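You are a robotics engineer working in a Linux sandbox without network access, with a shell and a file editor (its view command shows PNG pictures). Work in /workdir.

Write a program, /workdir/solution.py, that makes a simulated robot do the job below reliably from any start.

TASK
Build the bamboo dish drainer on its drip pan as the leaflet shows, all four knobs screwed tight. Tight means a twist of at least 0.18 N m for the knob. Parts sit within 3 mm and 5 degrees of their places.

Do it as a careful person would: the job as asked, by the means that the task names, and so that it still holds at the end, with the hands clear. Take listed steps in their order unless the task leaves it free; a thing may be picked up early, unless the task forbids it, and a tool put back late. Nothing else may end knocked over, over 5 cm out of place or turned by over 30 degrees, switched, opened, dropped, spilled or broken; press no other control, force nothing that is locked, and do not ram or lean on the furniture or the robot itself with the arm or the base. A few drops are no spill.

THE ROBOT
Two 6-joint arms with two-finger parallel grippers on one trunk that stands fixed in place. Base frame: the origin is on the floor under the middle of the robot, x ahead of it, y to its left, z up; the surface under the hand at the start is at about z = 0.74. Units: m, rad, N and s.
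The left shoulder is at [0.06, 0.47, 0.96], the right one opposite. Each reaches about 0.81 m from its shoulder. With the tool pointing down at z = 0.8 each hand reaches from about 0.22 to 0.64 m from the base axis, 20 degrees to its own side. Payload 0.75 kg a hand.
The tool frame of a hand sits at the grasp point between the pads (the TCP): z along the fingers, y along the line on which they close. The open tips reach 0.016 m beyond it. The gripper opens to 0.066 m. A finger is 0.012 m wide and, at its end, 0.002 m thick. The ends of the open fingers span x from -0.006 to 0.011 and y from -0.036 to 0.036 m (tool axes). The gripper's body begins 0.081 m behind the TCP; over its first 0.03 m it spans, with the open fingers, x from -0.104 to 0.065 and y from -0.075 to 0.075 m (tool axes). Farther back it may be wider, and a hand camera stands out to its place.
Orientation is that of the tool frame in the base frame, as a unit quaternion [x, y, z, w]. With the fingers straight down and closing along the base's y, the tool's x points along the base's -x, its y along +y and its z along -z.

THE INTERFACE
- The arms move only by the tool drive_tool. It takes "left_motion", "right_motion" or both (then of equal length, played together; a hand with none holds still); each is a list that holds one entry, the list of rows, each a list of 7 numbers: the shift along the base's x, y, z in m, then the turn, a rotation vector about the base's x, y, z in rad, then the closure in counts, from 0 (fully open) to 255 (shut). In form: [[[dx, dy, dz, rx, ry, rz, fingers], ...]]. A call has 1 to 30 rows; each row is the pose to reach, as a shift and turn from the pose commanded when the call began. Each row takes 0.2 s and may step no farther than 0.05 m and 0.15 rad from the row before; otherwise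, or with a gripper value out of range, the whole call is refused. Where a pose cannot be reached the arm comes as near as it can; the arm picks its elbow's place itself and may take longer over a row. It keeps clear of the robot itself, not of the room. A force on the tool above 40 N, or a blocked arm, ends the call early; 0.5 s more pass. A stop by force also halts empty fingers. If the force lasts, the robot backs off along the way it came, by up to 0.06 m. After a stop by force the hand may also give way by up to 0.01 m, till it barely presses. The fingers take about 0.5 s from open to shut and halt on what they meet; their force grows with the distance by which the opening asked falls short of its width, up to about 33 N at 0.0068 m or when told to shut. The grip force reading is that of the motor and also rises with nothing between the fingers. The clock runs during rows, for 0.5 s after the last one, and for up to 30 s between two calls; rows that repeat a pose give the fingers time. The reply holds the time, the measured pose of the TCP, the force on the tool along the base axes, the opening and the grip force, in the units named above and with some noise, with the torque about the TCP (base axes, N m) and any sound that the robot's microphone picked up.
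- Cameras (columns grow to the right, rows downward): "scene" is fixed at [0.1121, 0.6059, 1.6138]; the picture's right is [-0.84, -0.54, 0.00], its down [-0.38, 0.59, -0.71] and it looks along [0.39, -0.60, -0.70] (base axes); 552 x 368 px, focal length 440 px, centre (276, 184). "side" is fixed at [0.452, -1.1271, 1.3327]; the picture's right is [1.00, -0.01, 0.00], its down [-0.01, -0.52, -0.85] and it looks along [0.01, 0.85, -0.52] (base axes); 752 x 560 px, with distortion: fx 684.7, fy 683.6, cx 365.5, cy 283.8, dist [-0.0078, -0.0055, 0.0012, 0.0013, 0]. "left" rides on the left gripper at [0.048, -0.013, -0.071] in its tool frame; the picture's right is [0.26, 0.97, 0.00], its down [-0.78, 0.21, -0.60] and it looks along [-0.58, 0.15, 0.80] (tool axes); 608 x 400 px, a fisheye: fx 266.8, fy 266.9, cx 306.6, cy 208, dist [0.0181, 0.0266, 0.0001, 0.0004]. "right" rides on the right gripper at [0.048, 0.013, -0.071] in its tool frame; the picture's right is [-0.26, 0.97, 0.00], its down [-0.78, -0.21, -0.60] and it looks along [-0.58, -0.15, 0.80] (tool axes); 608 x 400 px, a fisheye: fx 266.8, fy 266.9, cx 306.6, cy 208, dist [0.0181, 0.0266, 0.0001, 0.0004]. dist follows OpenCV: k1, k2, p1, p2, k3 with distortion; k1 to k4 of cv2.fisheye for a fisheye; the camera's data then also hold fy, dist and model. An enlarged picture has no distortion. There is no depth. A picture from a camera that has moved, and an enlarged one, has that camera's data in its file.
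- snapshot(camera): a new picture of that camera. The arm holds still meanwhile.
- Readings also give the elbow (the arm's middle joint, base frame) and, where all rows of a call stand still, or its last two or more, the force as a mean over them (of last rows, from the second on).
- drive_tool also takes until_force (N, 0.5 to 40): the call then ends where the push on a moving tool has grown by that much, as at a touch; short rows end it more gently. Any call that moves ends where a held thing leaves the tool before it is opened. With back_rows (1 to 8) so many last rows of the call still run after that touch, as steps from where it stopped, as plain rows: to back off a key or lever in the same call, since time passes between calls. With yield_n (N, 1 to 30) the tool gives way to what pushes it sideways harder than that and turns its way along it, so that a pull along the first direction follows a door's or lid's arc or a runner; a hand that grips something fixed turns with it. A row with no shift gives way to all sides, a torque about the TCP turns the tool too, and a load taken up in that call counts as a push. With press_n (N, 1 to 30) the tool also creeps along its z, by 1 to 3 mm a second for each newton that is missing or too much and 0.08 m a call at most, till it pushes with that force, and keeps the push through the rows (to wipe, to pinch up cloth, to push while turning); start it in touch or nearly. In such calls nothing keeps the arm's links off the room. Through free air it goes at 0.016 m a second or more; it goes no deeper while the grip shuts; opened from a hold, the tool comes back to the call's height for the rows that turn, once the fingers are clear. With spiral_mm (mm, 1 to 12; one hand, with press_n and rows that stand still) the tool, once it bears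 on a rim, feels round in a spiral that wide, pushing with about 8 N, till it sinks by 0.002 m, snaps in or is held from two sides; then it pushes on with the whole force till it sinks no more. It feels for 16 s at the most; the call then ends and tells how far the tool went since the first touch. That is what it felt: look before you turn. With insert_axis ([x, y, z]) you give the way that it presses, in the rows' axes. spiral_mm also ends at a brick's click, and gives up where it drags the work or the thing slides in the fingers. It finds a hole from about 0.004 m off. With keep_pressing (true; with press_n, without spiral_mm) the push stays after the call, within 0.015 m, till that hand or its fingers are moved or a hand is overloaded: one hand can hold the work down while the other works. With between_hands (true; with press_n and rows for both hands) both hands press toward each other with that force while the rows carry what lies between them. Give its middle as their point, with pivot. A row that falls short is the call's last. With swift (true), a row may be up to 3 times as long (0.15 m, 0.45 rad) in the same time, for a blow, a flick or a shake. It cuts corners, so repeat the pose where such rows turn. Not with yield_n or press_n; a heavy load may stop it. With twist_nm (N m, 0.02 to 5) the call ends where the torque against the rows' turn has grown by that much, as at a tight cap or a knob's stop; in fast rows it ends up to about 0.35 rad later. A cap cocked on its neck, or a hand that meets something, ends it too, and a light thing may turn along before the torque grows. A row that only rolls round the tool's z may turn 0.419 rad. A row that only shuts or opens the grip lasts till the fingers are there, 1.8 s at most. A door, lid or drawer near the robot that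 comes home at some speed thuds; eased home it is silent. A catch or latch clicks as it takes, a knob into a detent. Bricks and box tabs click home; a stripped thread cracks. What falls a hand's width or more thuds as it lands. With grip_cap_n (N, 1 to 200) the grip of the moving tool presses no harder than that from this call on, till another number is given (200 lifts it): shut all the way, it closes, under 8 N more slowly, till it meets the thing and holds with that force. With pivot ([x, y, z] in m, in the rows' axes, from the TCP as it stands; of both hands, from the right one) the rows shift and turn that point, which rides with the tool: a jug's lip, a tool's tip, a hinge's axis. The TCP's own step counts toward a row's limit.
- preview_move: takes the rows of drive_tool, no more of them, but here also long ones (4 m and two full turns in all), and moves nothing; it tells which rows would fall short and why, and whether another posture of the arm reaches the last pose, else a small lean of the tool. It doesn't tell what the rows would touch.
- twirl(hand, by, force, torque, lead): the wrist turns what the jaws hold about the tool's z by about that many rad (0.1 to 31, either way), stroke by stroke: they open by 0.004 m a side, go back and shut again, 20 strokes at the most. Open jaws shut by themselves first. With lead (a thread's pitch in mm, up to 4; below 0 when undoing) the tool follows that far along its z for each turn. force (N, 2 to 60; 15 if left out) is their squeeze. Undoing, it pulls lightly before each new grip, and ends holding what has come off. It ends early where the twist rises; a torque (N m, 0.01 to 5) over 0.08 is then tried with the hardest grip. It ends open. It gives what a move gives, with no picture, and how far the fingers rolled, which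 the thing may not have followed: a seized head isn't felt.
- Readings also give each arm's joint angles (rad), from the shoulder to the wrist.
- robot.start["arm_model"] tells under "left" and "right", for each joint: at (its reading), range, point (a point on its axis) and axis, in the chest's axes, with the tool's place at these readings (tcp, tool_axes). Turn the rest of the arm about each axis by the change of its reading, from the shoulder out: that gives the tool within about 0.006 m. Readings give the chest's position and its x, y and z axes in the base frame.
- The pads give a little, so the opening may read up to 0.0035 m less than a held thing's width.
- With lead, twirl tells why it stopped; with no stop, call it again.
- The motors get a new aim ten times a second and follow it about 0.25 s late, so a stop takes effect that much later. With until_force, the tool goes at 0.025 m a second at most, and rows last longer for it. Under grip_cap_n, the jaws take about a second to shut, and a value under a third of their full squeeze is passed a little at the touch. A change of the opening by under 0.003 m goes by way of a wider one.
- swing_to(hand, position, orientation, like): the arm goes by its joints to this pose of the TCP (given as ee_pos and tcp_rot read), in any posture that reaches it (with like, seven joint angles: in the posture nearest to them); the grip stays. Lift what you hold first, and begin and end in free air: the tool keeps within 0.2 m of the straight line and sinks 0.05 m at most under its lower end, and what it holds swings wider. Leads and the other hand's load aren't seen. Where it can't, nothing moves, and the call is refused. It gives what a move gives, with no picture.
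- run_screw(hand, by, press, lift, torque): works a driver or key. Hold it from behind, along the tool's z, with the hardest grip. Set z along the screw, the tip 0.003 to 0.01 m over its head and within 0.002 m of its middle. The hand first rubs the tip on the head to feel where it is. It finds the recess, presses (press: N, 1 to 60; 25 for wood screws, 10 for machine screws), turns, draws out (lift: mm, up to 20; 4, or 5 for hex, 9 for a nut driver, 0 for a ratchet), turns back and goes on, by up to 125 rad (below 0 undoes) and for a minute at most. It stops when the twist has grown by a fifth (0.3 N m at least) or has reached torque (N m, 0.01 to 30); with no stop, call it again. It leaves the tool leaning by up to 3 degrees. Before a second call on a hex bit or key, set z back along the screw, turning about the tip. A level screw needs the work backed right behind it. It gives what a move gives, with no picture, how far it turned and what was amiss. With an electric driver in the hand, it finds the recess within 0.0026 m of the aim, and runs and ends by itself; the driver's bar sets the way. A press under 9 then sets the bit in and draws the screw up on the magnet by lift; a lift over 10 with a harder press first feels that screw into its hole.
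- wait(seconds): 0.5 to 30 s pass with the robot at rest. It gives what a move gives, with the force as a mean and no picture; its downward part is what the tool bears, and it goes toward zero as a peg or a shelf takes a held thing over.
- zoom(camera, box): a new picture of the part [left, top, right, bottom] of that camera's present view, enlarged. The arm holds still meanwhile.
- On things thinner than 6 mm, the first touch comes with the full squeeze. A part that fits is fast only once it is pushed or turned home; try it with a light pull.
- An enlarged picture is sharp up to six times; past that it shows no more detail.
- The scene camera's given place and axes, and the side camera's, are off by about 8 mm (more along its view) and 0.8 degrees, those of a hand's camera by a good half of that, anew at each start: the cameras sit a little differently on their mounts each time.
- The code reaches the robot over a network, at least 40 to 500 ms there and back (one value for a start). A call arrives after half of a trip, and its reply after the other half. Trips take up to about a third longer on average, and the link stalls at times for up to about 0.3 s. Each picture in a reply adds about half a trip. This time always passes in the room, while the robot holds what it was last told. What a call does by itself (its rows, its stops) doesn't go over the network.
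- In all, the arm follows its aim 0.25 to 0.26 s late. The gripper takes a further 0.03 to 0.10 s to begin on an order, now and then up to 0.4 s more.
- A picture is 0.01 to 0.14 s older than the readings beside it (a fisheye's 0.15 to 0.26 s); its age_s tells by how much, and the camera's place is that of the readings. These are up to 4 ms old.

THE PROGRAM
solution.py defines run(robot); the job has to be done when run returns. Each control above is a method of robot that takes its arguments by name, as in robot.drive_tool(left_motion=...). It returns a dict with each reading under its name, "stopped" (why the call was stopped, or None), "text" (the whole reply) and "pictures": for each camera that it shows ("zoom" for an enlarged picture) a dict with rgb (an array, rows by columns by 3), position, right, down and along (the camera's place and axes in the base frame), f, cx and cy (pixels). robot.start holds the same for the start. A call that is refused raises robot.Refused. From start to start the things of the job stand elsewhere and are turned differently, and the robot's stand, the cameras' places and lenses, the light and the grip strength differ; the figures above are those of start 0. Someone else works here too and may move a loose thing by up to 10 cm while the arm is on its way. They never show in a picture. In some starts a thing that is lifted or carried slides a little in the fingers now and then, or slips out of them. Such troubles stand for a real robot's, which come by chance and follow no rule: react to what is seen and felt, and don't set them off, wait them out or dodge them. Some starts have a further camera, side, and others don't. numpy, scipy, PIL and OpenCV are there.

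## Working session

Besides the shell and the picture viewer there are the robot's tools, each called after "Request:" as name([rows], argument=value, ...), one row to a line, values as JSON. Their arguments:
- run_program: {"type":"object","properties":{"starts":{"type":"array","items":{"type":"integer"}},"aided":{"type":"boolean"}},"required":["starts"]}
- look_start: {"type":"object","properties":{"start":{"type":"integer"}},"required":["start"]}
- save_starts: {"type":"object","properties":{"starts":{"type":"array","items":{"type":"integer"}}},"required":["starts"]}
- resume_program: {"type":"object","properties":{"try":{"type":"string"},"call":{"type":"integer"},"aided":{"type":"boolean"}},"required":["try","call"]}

Start 0 reads:
time: 0.0
left_ee_pos: [0.3481, 0.0526, 0.9732]
left_tcp_rot: [0.003, 1.0, 0.008, -0.005]
left_force: [-0.3, -0.1, 0.0]
left_torque: [0.02, -0.02, -0.02]
left_finger_gap: 0.066
left_grasp_force: 0.1
left_joint angles: [0.967, 0.565, 0.0, 1.035, 0.0, 1.56, 0.96]
left_elbow: [0.18, 0.2961, 1.181]
right_ee_pos: [0.4627, -0.3437, 0.9846]
right_tcp_rot: [-0.001, 1.0, -0.004, -0.006]
right_force: [0.7, 0.8, -0.9]
right_torque: [-0.01, -0.02, 0.01]
right_finger_gap: 0.066
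right_grasp_force: 0.2
right_joint angles: [0.305, 0.241, 0.0, 1.506, -0.002, 1.408, 0.304]
right_elbow: [0.1839, -0.4311, 1.2369]
chest position: [0.0001, -0.0001, 0.9602]
chest axes: [[1.0, 0.0, 0.0], [0.0, 1.0, 0.0], [0.0, 0.0, 1.0]]
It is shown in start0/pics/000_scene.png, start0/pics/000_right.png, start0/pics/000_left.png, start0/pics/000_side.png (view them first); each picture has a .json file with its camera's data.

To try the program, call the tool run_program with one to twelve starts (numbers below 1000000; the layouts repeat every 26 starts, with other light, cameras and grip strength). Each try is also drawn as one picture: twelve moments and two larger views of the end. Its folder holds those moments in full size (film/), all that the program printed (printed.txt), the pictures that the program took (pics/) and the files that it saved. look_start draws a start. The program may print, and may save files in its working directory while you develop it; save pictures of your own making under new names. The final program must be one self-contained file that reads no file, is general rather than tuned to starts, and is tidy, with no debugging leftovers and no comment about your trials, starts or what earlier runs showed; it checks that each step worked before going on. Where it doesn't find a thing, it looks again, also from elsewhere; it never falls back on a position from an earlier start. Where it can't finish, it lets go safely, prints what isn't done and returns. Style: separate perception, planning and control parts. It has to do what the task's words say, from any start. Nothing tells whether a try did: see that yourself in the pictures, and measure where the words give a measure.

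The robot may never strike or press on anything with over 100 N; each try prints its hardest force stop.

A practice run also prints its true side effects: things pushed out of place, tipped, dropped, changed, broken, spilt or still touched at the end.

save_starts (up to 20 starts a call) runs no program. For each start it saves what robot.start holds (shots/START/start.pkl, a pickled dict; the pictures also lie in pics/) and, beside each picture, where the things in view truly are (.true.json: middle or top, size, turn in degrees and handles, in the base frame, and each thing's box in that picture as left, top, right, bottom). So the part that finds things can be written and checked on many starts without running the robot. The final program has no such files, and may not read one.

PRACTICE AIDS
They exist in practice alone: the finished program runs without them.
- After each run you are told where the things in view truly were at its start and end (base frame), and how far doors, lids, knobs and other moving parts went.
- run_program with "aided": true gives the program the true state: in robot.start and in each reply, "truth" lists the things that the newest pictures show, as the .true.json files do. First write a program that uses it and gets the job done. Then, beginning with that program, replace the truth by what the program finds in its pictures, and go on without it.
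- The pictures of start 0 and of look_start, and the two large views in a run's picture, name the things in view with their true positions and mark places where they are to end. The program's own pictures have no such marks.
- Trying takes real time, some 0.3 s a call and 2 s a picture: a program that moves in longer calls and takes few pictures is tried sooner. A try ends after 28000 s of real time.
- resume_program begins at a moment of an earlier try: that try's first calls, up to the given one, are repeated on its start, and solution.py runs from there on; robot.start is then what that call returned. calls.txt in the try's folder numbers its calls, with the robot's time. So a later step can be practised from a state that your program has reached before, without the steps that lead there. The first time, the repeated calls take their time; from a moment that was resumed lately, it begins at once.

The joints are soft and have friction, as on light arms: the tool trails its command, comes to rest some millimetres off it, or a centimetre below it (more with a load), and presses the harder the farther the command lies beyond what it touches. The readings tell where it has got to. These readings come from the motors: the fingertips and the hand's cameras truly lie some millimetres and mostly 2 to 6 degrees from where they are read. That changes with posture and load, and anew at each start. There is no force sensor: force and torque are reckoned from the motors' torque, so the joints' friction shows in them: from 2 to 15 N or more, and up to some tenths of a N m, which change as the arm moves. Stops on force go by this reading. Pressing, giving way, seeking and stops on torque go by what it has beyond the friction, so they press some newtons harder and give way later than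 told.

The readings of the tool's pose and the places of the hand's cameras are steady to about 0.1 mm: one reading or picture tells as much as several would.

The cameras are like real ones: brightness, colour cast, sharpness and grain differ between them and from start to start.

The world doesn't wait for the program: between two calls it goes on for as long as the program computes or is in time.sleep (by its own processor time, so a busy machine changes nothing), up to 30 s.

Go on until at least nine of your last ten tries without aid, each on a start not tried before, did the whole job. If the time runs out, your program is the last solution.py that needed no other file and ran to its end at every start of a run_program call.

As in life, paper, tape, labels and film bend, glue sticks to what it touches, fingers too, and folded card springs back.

```bash
cd /workdir; ls -laR . | head -50; cat start0/pics/*.json; nproc; free -g; python3 -c "import sys,cv2,scipy,numpy; print(sys.version, cv2.__version__, scipy.__version__, numpy.__version__)"
```

```text
.:
total 16
drwxr-xr-x  4 agent agent 4096 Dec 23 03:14 .
drwxr-xr-x 22 root  root  4096 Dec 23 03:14 ..
drwxr-xr-x  2 agent agent 4096 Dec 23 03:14 pics
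drwxr-xr-x  3 agent agent 4096 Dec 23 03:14 start0

./pics:
total 8
drwxr-xr-x 2 agent agent 4096 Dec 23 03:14 .
drwxr-xr-x 4 agent agent 4096 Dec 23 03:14 ..

./start0:
total 12
drwxr-xr-x 3 agent agent 4096 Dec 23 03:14 .
drwxr-xr-x 4 agent agent 4096 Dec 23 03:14 ..
drwxr-xr-x 2 agent agent 4096 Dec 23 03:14 pics

./start0/pics:
total 1796
drwxr-xr-x 2 agent agent   4096 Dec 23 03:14 .
drwxr-xr-x 3 agent agent   4096 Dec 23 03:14 ..
-rw-r--r-- 1 agent agent    272 Jan  1  1970 000_left.json
-rw-r--r-- 1 agent agent 399311 Jan  1  1970 000_left.png
-rw-r--r-- 1 agent agent    274 Jan  1  1970 000_right.json
-rw-r--r-- 1 agent agent 392307 Jan  1  1970 000_right.png
-rw-r--r-- 1 agent agent    197 Jan  1  1970 000_scene.json
-rw-r--r-- 1 agent agent 345278 Jan  1  1970 000_scene.png
-rw-r--r-- 1 agent agent    277 Jan  1  1970 000_side.json
-rw-r--r-- 1 agent agent 668643 Jan  1  1970 000_side.png
{"position": [0.3002, 0.0403, 1.0452], "right": [-0.2504, 0.968, 0.0164], "down": [0.7825, 0.1925, 0.5921], "along": [0.5699, 0.1611, -0.8057], "f": 266.8, "cx": 306.6, "cy": 208.0, "fy": 266.9, "dist": [0.0181, 0.0266, 0.0001, 0.0004], "model": "fisheye", "age_s": 0.179}{"position": [0.4159, -0.3305, 1.0558], "right": [0.2547, 0.967, -0.0098], "down": [0.783, -0.2003, 0.5888], "along": [0.5674, -0.1577, -0.8082], "f": 266.8, "cx": 306.6, "cy": 208.0, "fy": 266.9, "dist": [0.0181, 0.0266, 0.0001, 0.0004], "model": "fisheye", "age_s": 0.206}{"position": [0.1121, 0.6059, 1.6138], "right": [-0.8397, -0.543, 0.0], "down": [-0.3807, 0.5886, -0.7132], "along": [0.3873, -0.5989, -0.701], "f": 440.3, "cx": 276.0, "cy": 184.0, "age_s": 0.089}{"position": [0.452, -1.1271, 1.3327], "right": [0.9999, -0.0127, 0.0], "down": [-0.0066, -0.5196, -0.8544], "along": [0.0108, 0.8543, -0.5197], "f":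 684.7, "cx": 365.5, "cy": 283.8, "fy": 683.6, "dist": [-0.0078, -0.0055, 0.0012, 0.0013, 0], "model": "radial", "age_s": 0.104}2
               total        used        free      shared  buff/cache   available
Mem:               3           0           3           0           0           3
Swap:              0           0           0
3.13.15 (main, Aug  5 2026, 12:25:43) [GCC 15.3.0] 4.12.0 1.16.1 2.3.5
```

View /workdir/start0/pics/000_scene.png

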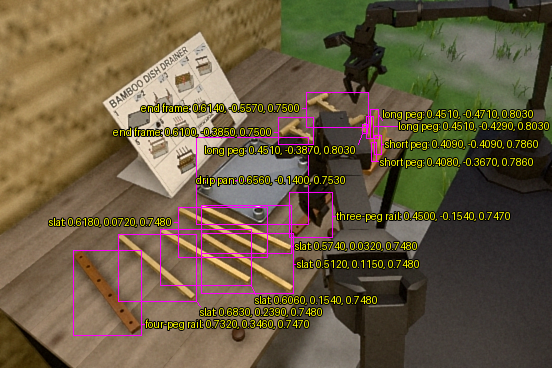

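View /workdir/start0/pics/000_side.png

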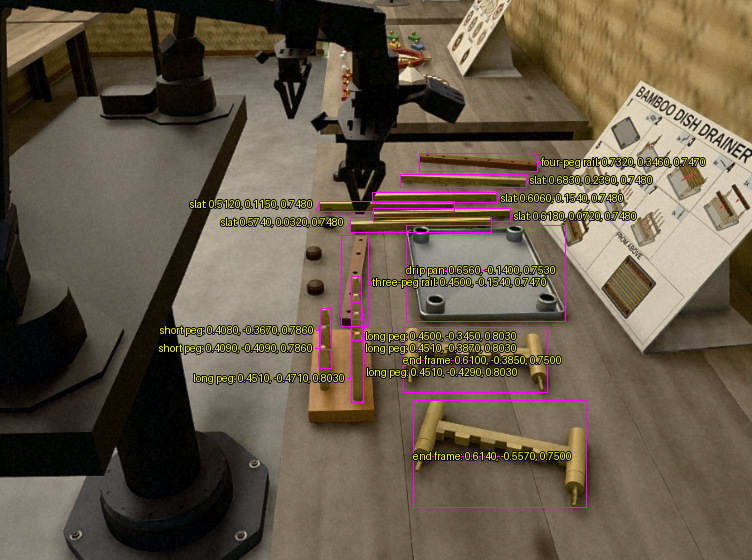

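View /workdir/start0/pics/000_left.png

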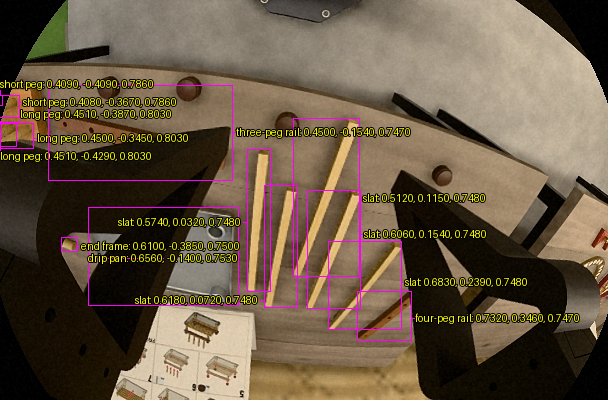

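View /workdir/start0/pics/000_right.png

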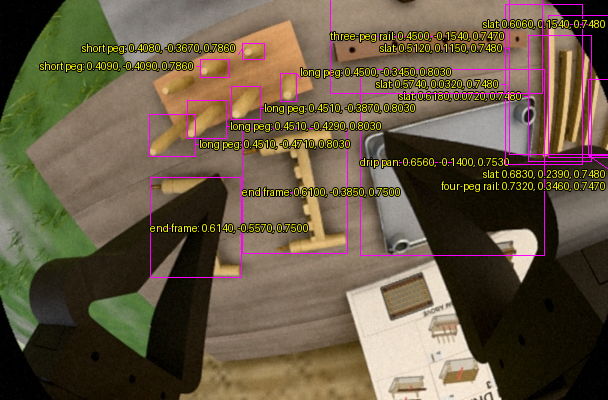

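```bash
cd /workdir; cat > solution.py <<'EOF'
import numpy as np, json
from PIL import Image
def run(robot):
    s = robot.start
    for k,v in s.items():
        if k!='pictures': print(k, ':', v)
    print([m for m in dir(robot)])
    def z(cam, box, name):
        r = robot.zoom(camera=cam, box=box)
        p = r['pictures']['zoom']
        print(name, {k:v for k,v in p.items() if k!='rgb'}, p['rgb'].shape)
        Image.fromarray(p['rgb']).save(name+'.png')
        return r
    r=z('scene',[100,25,245,200],'z_leaf')
    print(r['text'])
    z('scene',[100,60,190,140],'z_leaf1')
    z('scene',[160,30,250,110],'z_leaf2')
    z('scene',[120,110,210,200],'z_leaf3')
    z('side',[560,80,752,350],'z_leaf4')
    z('side',[400,390,600,520],'z_frame')
    z('side',[390,215,580,330],'z_pan')
    z('side',[290,230,400,430],'z_pegs')
    z('side',[570,230,690,340],'z_above')
EOF
```

```text
(no output)
```

Request:
run_program(starts=[0], aided=true)

```text
start 0: the program ran to its end; ended at 6 s after 9 calls; force stops 0; side effects: none; picture: runs/001_start0/film.png
truly, at the start (base frame, m): drip pan middle [0.656, -0.14, 0.753], turned -90.0 degrees; end frame middle [0.61, -0.385, 0.75], turned -97.0 degrees; end frame middle [0.614, -0.557, 0.75], turned -108.0 degrees; slat middle [0.574, 0.032, 0.748], turned 2.0 degrees; slat middle [0.618, 0.072, 0.748], turned 1.0 degrees; slat middle [0.512, 0.115, 0.748], turned -2.0 degrees; slat middle [0.606, 0.154, 0.748], turned 0.0 degrees; slat middle [0.683, 0.239, 0.748], turned -7.0 degrees; four-peg rail middle [0.732, 0.346, 0.747], turned 166.0 degrees; long peg middle [0.45, -0.345, 0.803], turned -89.0 degrees; long peg middle [0.451, -0.387, 0.803], turned -89.0 degrees; long peg middle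 [0.451, -0.429, 0.803], turned -89.0 degrees; long peg middle [0.451, -0.471, 0.803], turned -89.0 degrees; three-peg rail middle [0.45, -0.154, 0.747], turned -95.0 degrees; short peg middle [0.408, -0.367, 0.786], turned -89.0 degrees; short peg middle [0.409, -0.409, 0.786], turned -89.0 degrees
truly, at the end (base frame, m): drip pan middle [0.656, -0.14, 0.753], turned -90.0 degrees; end frame middle [0.61, -0.385, 0.75], turned -97.0 degrees; end frame middle [0.614, -0.557, 0.75], turned -108.0 degrees; slat middle [0.574, 0.032, 0.748], turned 2.0 degrees; slat middle [0.618, 0.072, 0.748], turned 1.0 degrees; slat middle [0.512, 0.115, 0.748], turned -2.0 degrees; slat middle [0.606, 0.154, 0.748], turned 0.0 degrees; slat middle [0.683, 0.239, 0.748], turned -7.0 degrees; four-peg rail middle [0.732, 0.346, 0.747], turned 166.0 degrees; long peg middle [0.45, -0.345, 0.803], turned -89.0 degrees; long peg middle [0.451, -0.387, 0.803], turned -89.0 degrees; long peg middle [0.451, -0.429, 0.803], turned -89.0 degrees; long peg middle [0.451, -0.471, 0.803], turned -89.0 degrees; three-peg rail middle [0.45, -0.154, 0.747], turned -95.0 degrees; short peg middle [0.408, -0.367, 0.786], turned -89.0 degrees; short peg middle [0.409, -0.409, 0.786], turned -89.0 degrees
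__', '__setattr__', '__sizeof__', '__static_attributes__', '__str__', '__subclasshook__', '__weakref__', '_answer', '_n', 'start']
z_leaf {'position': array([0.1121, 0.6059, 1.6138]), 'right': array([-0.8397, -0.543 ,  0.    ]), 'down': array([-0.3807,  0.5886, -0.7132]), 'along': array([ 0.3873, -0.5989, -0.701 ]), 'f': 925.9, 'cx': 493.6, 'cy': 334.4, 'age_s': 0.1} (368, 552, 3)
2.10 times; it has an f, cx and cy of its own
z_leaf1 {'position': array([0.1121, 0.6059, 1.6138]), 'right': array([-0.8397, -0.543 ,  0.    ]), 'down': array([-0.3807,  0.5886, -0.7132]), 'along': array([ 0.3873, -0.5989, -0.701 ]), 'f': 2025.4, 'cx': 878.6, 'cy': 570.4, 'age_s': 0.108} (368, 552, 3)
z_leaf2 {'position': array([0.1121, 0.6059, 1.6138]), 'right': array([-0.8397, -0.543 ,  0.    ]), 'down': array([-0.3807,  0.5886, -0.7132]), 'along': array([ 0.3873, -0.5989, -0.701 ]), 'f': 2025.4, 'cx': 602.6, 'cy': 708.4, 'age_s': 0.116} (368, 552, 3)
z_leaf3 {'position': array([0.1121, 0.6059, 1.6138]), 'right': array([-0.8397, -0.543 ,  0.    ]), 'down': array([-0.3807,  0.5886, -0.7132]), 'along': array([ 0.3873, -0.5989, -0.701 ]), 'f': 1800.3, 'cx': 729.9, 'cy': 302.6, 'age_s': 0.104} (368, 552, 3)
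z_leaf4 {'position': array([ 0.452 , -1.1271,  1.3327]), 'right': array([ 0.9999, -0.0127,  0.    ]), 'down': array([-0.0066, -0.5196, -0.8544]), 'along': array([ 0.0108,  0.8543, -0.5197]), 'f': 1414.8, 'cx': -57.9, 'cy': 423.8, 'age_s': 0.117} (561, 752, 3)
z_frame {'position': array([ 0.452 , -1.1271,  1.3327]), 'right': array([ 0.9999, -0.0127,  0.    ]), 'down': array([-0.0066, -0.5196, -0.8544]), 'along': array([ 0.0108,  0.8543, -0.5197]), 'f': 2574.2, 'cx': -129.3, 'cy': -364.2, 'age_s': 0.092} (561, 752, 3)
z_pan {'position': array([ 0.452 , -1.1271,  1.3327]), 'right': array([ 0.9999, -0.0127,  0.    ]), 'down': array([-0.0066, -0.5196, -0.8544]), 'along': array([ 0.0108,  0.8543, -0.5197]), 'f': 2710.4, 'cx': -97.0, 'cy': 325.3, 'age_s': 0.11} (561, 752, 3)
z_pegs {'position': array([ 0.452 , -1.1271,  1.3327]), 'right': array([ 0.9999, -0.0127,  0.    ]), 'down': array([-0.0066, -0.5196, -0.8544]), 'along': array([ 0.0108,  0.8543, -0.5197]), 'f': 1915.8, 'cx': 433.3, 'cy': 150.9, 'age_s': 0.115} (561, 752, 3)
z_above {'position': array([ 0.452 , -1.1271,  1.3327]), 'right': array([ 0.9999, -0.0127,  0.    ]), 'down': array([-0.0066, -0.5196, -0.8544]), 'along': array([ 0.0108,  0.8543, -0.5197]), 'f': 3479.9, 'cx': -968.5, 'cy': 275.0, 'age_s': 0.108} (561, 752, 3)
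```

Request:
save_starts(starts=[0,1,2,3,4,5,6,7,8,9,10,11,12])

```text
shots/0: start.pkl, pics/000_scene.true.json, pics/000_right.true.json, pics/000_left.true.json, pics/000_side.true.json
shots/1: start.pkl, pics/000_scene.true.json, pics/000_right.true.json, pics/000_left.true.json, pics/000_side.true.json
shots/2: start.pkl, pics/000_scene.true.json, pics/000_right.true.json, pics/000_left.true.json, pics/000_side.true.json
shots/3: start.pkl, pics/000_scene.true.json, pics/000_right.true.json, pics/000_left.true.json, pics/000_side.true.json
shots/4: start.pkl, pics/000_scene.true.json, pics/000_right.true.json, pics/000_left.true.json, pics/000_side.true.json
shots/5: start.pkl, pics/000_scene.true.json, pics/000_right.true.json, pics/000_left.true.json, pics/000_side.true.json
shots/6: start.pkl, pics/000_scene.true.json, pics/000_right.true.json, pics/000_left.true.json, pics/000_side.true.json
shots/7: start.pkl, pics/000_scene.true.json, pics/000_right.true.json, pics/000_left.true.json, pics/000_side.true.json
shots/8: start.pkl, pics/000_scene.true.json, pics/000_right.true.json, pics/000_left.true.json, pics/000_side.true.json
shots/9: start.pkl, pics/000_scene.true.json, pics/000_right.true.json, pics/000_left.true.json, pics/000_side.true.json
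shots/10: start.pkl, pics/000_scene.true.json, pics/000_right.true.json, pics/000_left.true.json, pics/000_side.true.json
shots/11: start.pkl, pics/000_scene.true.json, pics/000_right.true.json, pics/000_left.true.json, pics/000_side.true.json
shots/12: start.pkl, pics/000_scene.true.json, pics/000_right.true.json, pics/000_left.true.json, pics/000_side.true.json
```

```bash
cd /workdir; ls -R runs/001_start0 | head -80; cat runs/001_start0/printed.txt | cut -c1-9000 | head -40; cat runs/001_start0/calls.txt
```

```text
runs/001_start0:
calls.txt
film
film.png
pics
printed.txt
solution.py
z_above.png
z_frame.png
z_leaf.png
z_leaf1.png
z_leaf2.png
z_leaf3.png
z_leaf4.png
z_pan.png
z_pegs.png

runs/001_start0/film:
00_0s.png
01_0s.png
02_0s.png
03_5s.png
04_5s.png
05_5s.png
06_5s.png
07_5s.png
08_5s.png
09_6s.png
10_6s.png
11_6s.png

runs/001_start0/pics:
000_left.json
000_left.png
000_right.json
000_right.png
000_scene.json
000_scene.png
000_side.json
000_side.png
001_zoom.json
001_zoom.png
002_zoom.json
002_zoom.png
003_zoom.json
003_zoom.png
004_zoom.json
004_zoom.png
005_zoom.json
005_zoom.png
006_zoom.json
006_zoom.png
007_zoom.json
007_zoom.png
008_zoom.json
008_zoom.png
010_zoom.json
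010_zoom.png
stopped : None
text : time: 0.0
left_ee_pos: [0.3481, 0.0526, 0.9732]
left_tcp_rot: [0.003, 1.0, 0.008, -0.005]
left_force: [-0.3, -0.1, 0.0]
left_torque: [0.02, -0.02, -0.02]
left_finger_gap: 0.066
left_grasp_force: 0.1
left_joint angles: [0.967, 0.565, 0.0, 1.035, 0.0, 1.56, 0.96]
left_elbow: [0.18, 0.2961, 1.181]
right_ee_pos: [0.4627, -0.3437, 0.9846]
right_tcp_rot: [-0.001, 1.0, -0.004, -0.006]
right_force: [0.7, 0.8, -0.9]
right_torque: [-0.01, -0.02, 0.01]
right_finger_gap: 0.066
right_grasp_force: 0.2
right_joint angles: [0.305, 0.241, 0.0, 1.506, -0.002, 1.408, 0.304]
right_elbow: [0.1839, -0.4311, 1.2369]
chest position: [0.0001, -0.0001, 0.9602]
chest axes: [[1.0, 0.0, 0.0], [0.0, 1.0, 0.0], [0.0, 0.0, 1.0]]
time : 0.0
left_ee_pos : [0.3481, 0.0526, 0.9732]
left_tcp_rot : [0.003, 1.0, 0.008, -0.005]
left_force : [-0.3, -0.1, 0.0]
left_torque : [0.02, -0.02, -0.02]
left_finger_gap : 0.066
left_grasp_force : 0.1
left_joint angles : [0.967, 0.565, 0.0, 1.035, 0.0, 1.56, 0.96]
left_elbow : [0.18, 0.2961, 1.181]
right_ee_pos : [0.4627, -0.3437, 0.9846]
right_tcp_rot : [-0.001, 1.0, -0.004, -0.006]
right_force : [0.7, 0.8, -0.9]
right_torque : [-0.01, -0.02, 0.01]
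right_finger_gap : 0.066
right_grasp_force : 0.2
right_joint angles : [0.305, 0.241, 0.0, 1.506, -0.002, 1.408, 0.304]
right_elbow : [0.1839, -0.4311, 1.2369]
chest position : [0.0001, -0.0001, 0.9602]
chest axes : [[1.0, 0.0, 0.0], [0.0, 1.0, 0.0], [0.0, 0.0, 1.0]]
truth : [{'name': 'drip pan', 'centre': [0.656, -0.14, 0.753], 'size': [0.28, 0.22, 0.026], 'yaw': -90.0, 'tilt': 0, 'foot_top_z': [0.74, 0.766]}, {'name': 'end frame', 'centre': [0.61, -0.385, 0.75], 'size': [0.02, 0.19, 0.113], 'yaw': -97.0, 'tilt': 90, 'foot_top_z': [0.74, 0.76]}, {'name': 'end frame', 'centre': [0.614, -0.557, 0.75], 'size': [0.02, 0.19, 0.113], 'yaw': -108.0, 'tilt': 90, 'foot_top_z': [0.74, 0.76]}, {'name': 'slat', 'centre': [0.574, 0.032, 0.748], 'size': [0.266, 0.012, 0.016], 'yaw': 2.0, 'tilt': 0, 'foot_top_z': [0.74, 0.756]}, {'name': 'slat', 'centre': [0.618, 0.072, 0.748], 'size': [0.266, 0.012, 0.016], 'yaw': 1.0, 'tilt': 0, 'foot_top_z': [0.74, 0.756]}, {'name': 'slat', 'centre': [0.512, 0.115, 0.748], 'size': [0.266, 0.012, 0.016], 'yaw': -2.0, 'tilt': 0, 'foot_top_z': [0.74, 0.756]}, {'name': 'slat', 'centre': [0.606, 0.154, 0.748], 'size': [0.266, 0.012, 0.016], 'yaw': 0.0, 'tilt': 0, 'foot_top_z': [0.74, 0.756]}, {'name': 'slat', 'centre': [0.683, 0.239, 0.748], 'size': [0.266, 0.012, 0.016], 'yaw': -7.0, 'tilt': 0, 'foot_top_z': [0.74, 0.756]}, {'name': 'four-peg rail', 'centre': [0.732, 0.346, 0.747], 'size': [0.266, 0.022, 0.014], 'yaw': 166.0, 'tilt': 0, 'foot_top_z': [0.74, 0.754]}, {'name': 'long peg', 'centre': [0.45, -0.345, 0.803], 'size': [0.013, 0.013, 0.113], 'yaw': -89.0, 'tilt': 0, 'foot_top_z': [0.747, 0.86]}, {'name': 'long peg', 'centre': [0.451, -0.387, 0.803], 'size': [0.013, 0.013, 0.113], 'yaw': -89.0, 'tilt': 0, 'foot_top_z': [0.747, 0.86]}, {'name': 'long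 peg', 'centre': [0.451, -0.429, 0.803], 'size': [0.013, 0.013, 0.113], 'yaw': -89.0, 'tilt': 0, 'foot_top_z': [0.747, 0.86]}, {'name': 'long peg', 'centre': [0.451, -0.471, 0.803], 'size': [0.013, 0.013, 0.113], 'yaw': -89.0, 'tilt': 0, 'foot_top_z': [0.747, 0.86]}, {'name': 'three-peg rail', 'centre': [0.45, -0.154, 0.747], 'size': [0.266, 0.022, 0.014], 'yaw': -95.0, 'tilt': 0, 'foot_top_z': [0.74, 0.754]}, {'name': 'short peg', 'centre': [0.408, -0.367, 0.786], 'size': [0.013, 0.013, 0.078], 'yaw': -89.0, 'tilt': 0, 'foot_top_z': [0.747, 0.825]}, {'name': 'short peg', 'centre': [0.409, -0.409, 0.786], 'size': [0.013, 0.013, 0.078], 'yaw': -89.0, 'tilt': 0, 'foot_top_z': [0.747, 0.825]}]
1 0.2 s zoom
2 0.8 s zoom
3 1.5 s zoom
4 2.1 s zoom
5 2.7 s zoom
6 3.5 s zoom
7 4.3 s zoom
8 5.1 s zoom
9 6.1 s zoom
```

```bash
cd /workdir; tail -n +41 runs/001_start0/printed.txt | cut -c1-5000 | head -5; cd runs/001_start0; python3 -c "
from PIL import Image
a=[Image.open(f'z_leaf{i}.png') for i in ['',1,2,3]]
m=Image.new('RGB',(1104,736))
for i,x in enumerate(a): m.paste(x,((i%2)*552,(i//2)*368))
m=m.resize((1656,1104),Image.LANCZOS);m.save('/workdir/pics/m1.png')
a=[Image.open(f'z_{i}.png') for i in ['frame','pan','pegs','above']]
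m=Image.new('RGB',(1504,1122))
for i,x in enumerate(a): m.paste(x,((i%2)*752,(i//2)*561))
m.save('/workdir/pics/m2.png')
"
```

```text
arm_model : {'left': {'at': [0.96691, 0.56514, 0.0, 1.03428, 0.00017, 1.56085, 0.96028], 'range': [[-3.05433, 3.05433], [-1.81514, 1.22173], [0.0, 0.0], [0.03491, 3.10669], [-3.05433, 3.05433], [-1.8326, 2.19911], [-3.05433, 3.05433]], 'point': [[0.06, 0.47, -0.048], [0.06, 0.47, 0.0], [0.06, 0.47, 0.0], [0.1798, 0.2964, 0.2215], [0.2933, 0.1318, 0.2158], [0.3501, 0.0495, 0.2129], [0.3489, 0.0511, 0.1082]], 'axis': [[0.0, 0.0, -1.0], [0.8231, 0.5679, 0.0], [0.0, 0.0, 0.0], [0.8231, 0.5679, 0.0], [-0.5676, 0.8228, 0.0286], [0.8231, 0.5679, -0.0001], [0.0107, -0.0153, 0.9998]], 'slides': [False, False, False, False, False, False, False], 'tcp': [0.348, 0.0526, 0.0132], 'tool_axes': [[-0.9999, 0.0058, 0.01], [0.0059, 0.9999, 0.0152], [-0.0099, 0.0153, -0.9998]]}, 'right': {'at': [0.30508, 0.24138, 0.0, 1.50639, -0.00209, 1.40831, 0.30351], 'range': [[-3.05433, 3.05433], [-1.81514, 1.22173], [0.0, 0.0], [0.03491, 3.10669], [-3.05433, 3.05433], [-1.8326, 2.19911], [-3.05433, 3.05433]], 'point': [[0.06, -0.47, -0.048], [0.06, -0.47, 0.0], [0.06, -0.47, 0.0], [0.1836, -0.4311, 0.2771], [0.3713, -0.3719, 0.2418], [0.4652, -0.3424, 0.2242], [0.4639, -0.343, 0.1195]], 'axis': [[0.0, 0.0, 1.0], [-0.3004, 0.9538, 0.0], [0.0, 0.0, 0.0], [-0.3004, 0.9538, 0.0], [0.9389, 0.2957, -0.1761], [-0.3008, 0.9537, -0.002], [-0.0132, -0.0062, -0.9999]], 'slides': [False, False, False, False, False, False, False], 'tcp': [0.4627, -0.3436, 0.0245], 'tool_axes': [[-0.9999, -0.0012, 0.0124], [-0.0013, 1.0, -0.0062], [-0.0124, -0.0062, -0.9999]]}}
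['Refused', '__class__', '__delattr__', '__dict__', '__dir__', '__doc__', '__eq__', '__firstlineno__', '__format__', '__ge__', '__getattr__', '__getattribute__', '__getstate__', '__gt__', '__hash__', '__init__', '__init_subclass__', '__le__', '__lt__', '__module__', '__ne__', '__new__', '__reduce__', '__reduce_ex__', '__repr__', '__setattr__', '__sizeof__', '__static_attributes__', '__str__', '__subclasshook__', '__weakref__', '_answer', '_n', 'start']
z_leaf {'position': array([0.1121, 0.6059, 1.6138]), 'right': array([-0.8397, -0.543 ,  0.    ]), 'down': array([-0.3807,  0.5886, -0.7132]), 'along': array([ 0.3873, -0.5989, -0.701 ]), 'f': 925.9, 'cx': 493.6, 'cy': 334.4, 'age_s': 0.1} (368, 552, 3)
2.10 times; it has an f, cx and cy of its own
z_leaf1 {'position': array([0.1121, 0.6059, 1.6138]), 'right': array([-0.8397, -0.543 ,  0.    ]), 'down': array([-0.3807,  0.5886, -0.7132]), 'along': array([ 0.3873, -0.5989, -0.701 ]), 'f': 2025.4, 'cx': 878.6, 'cy': 570.4, 'age_s': 0.108} (368, 552, 3)
```

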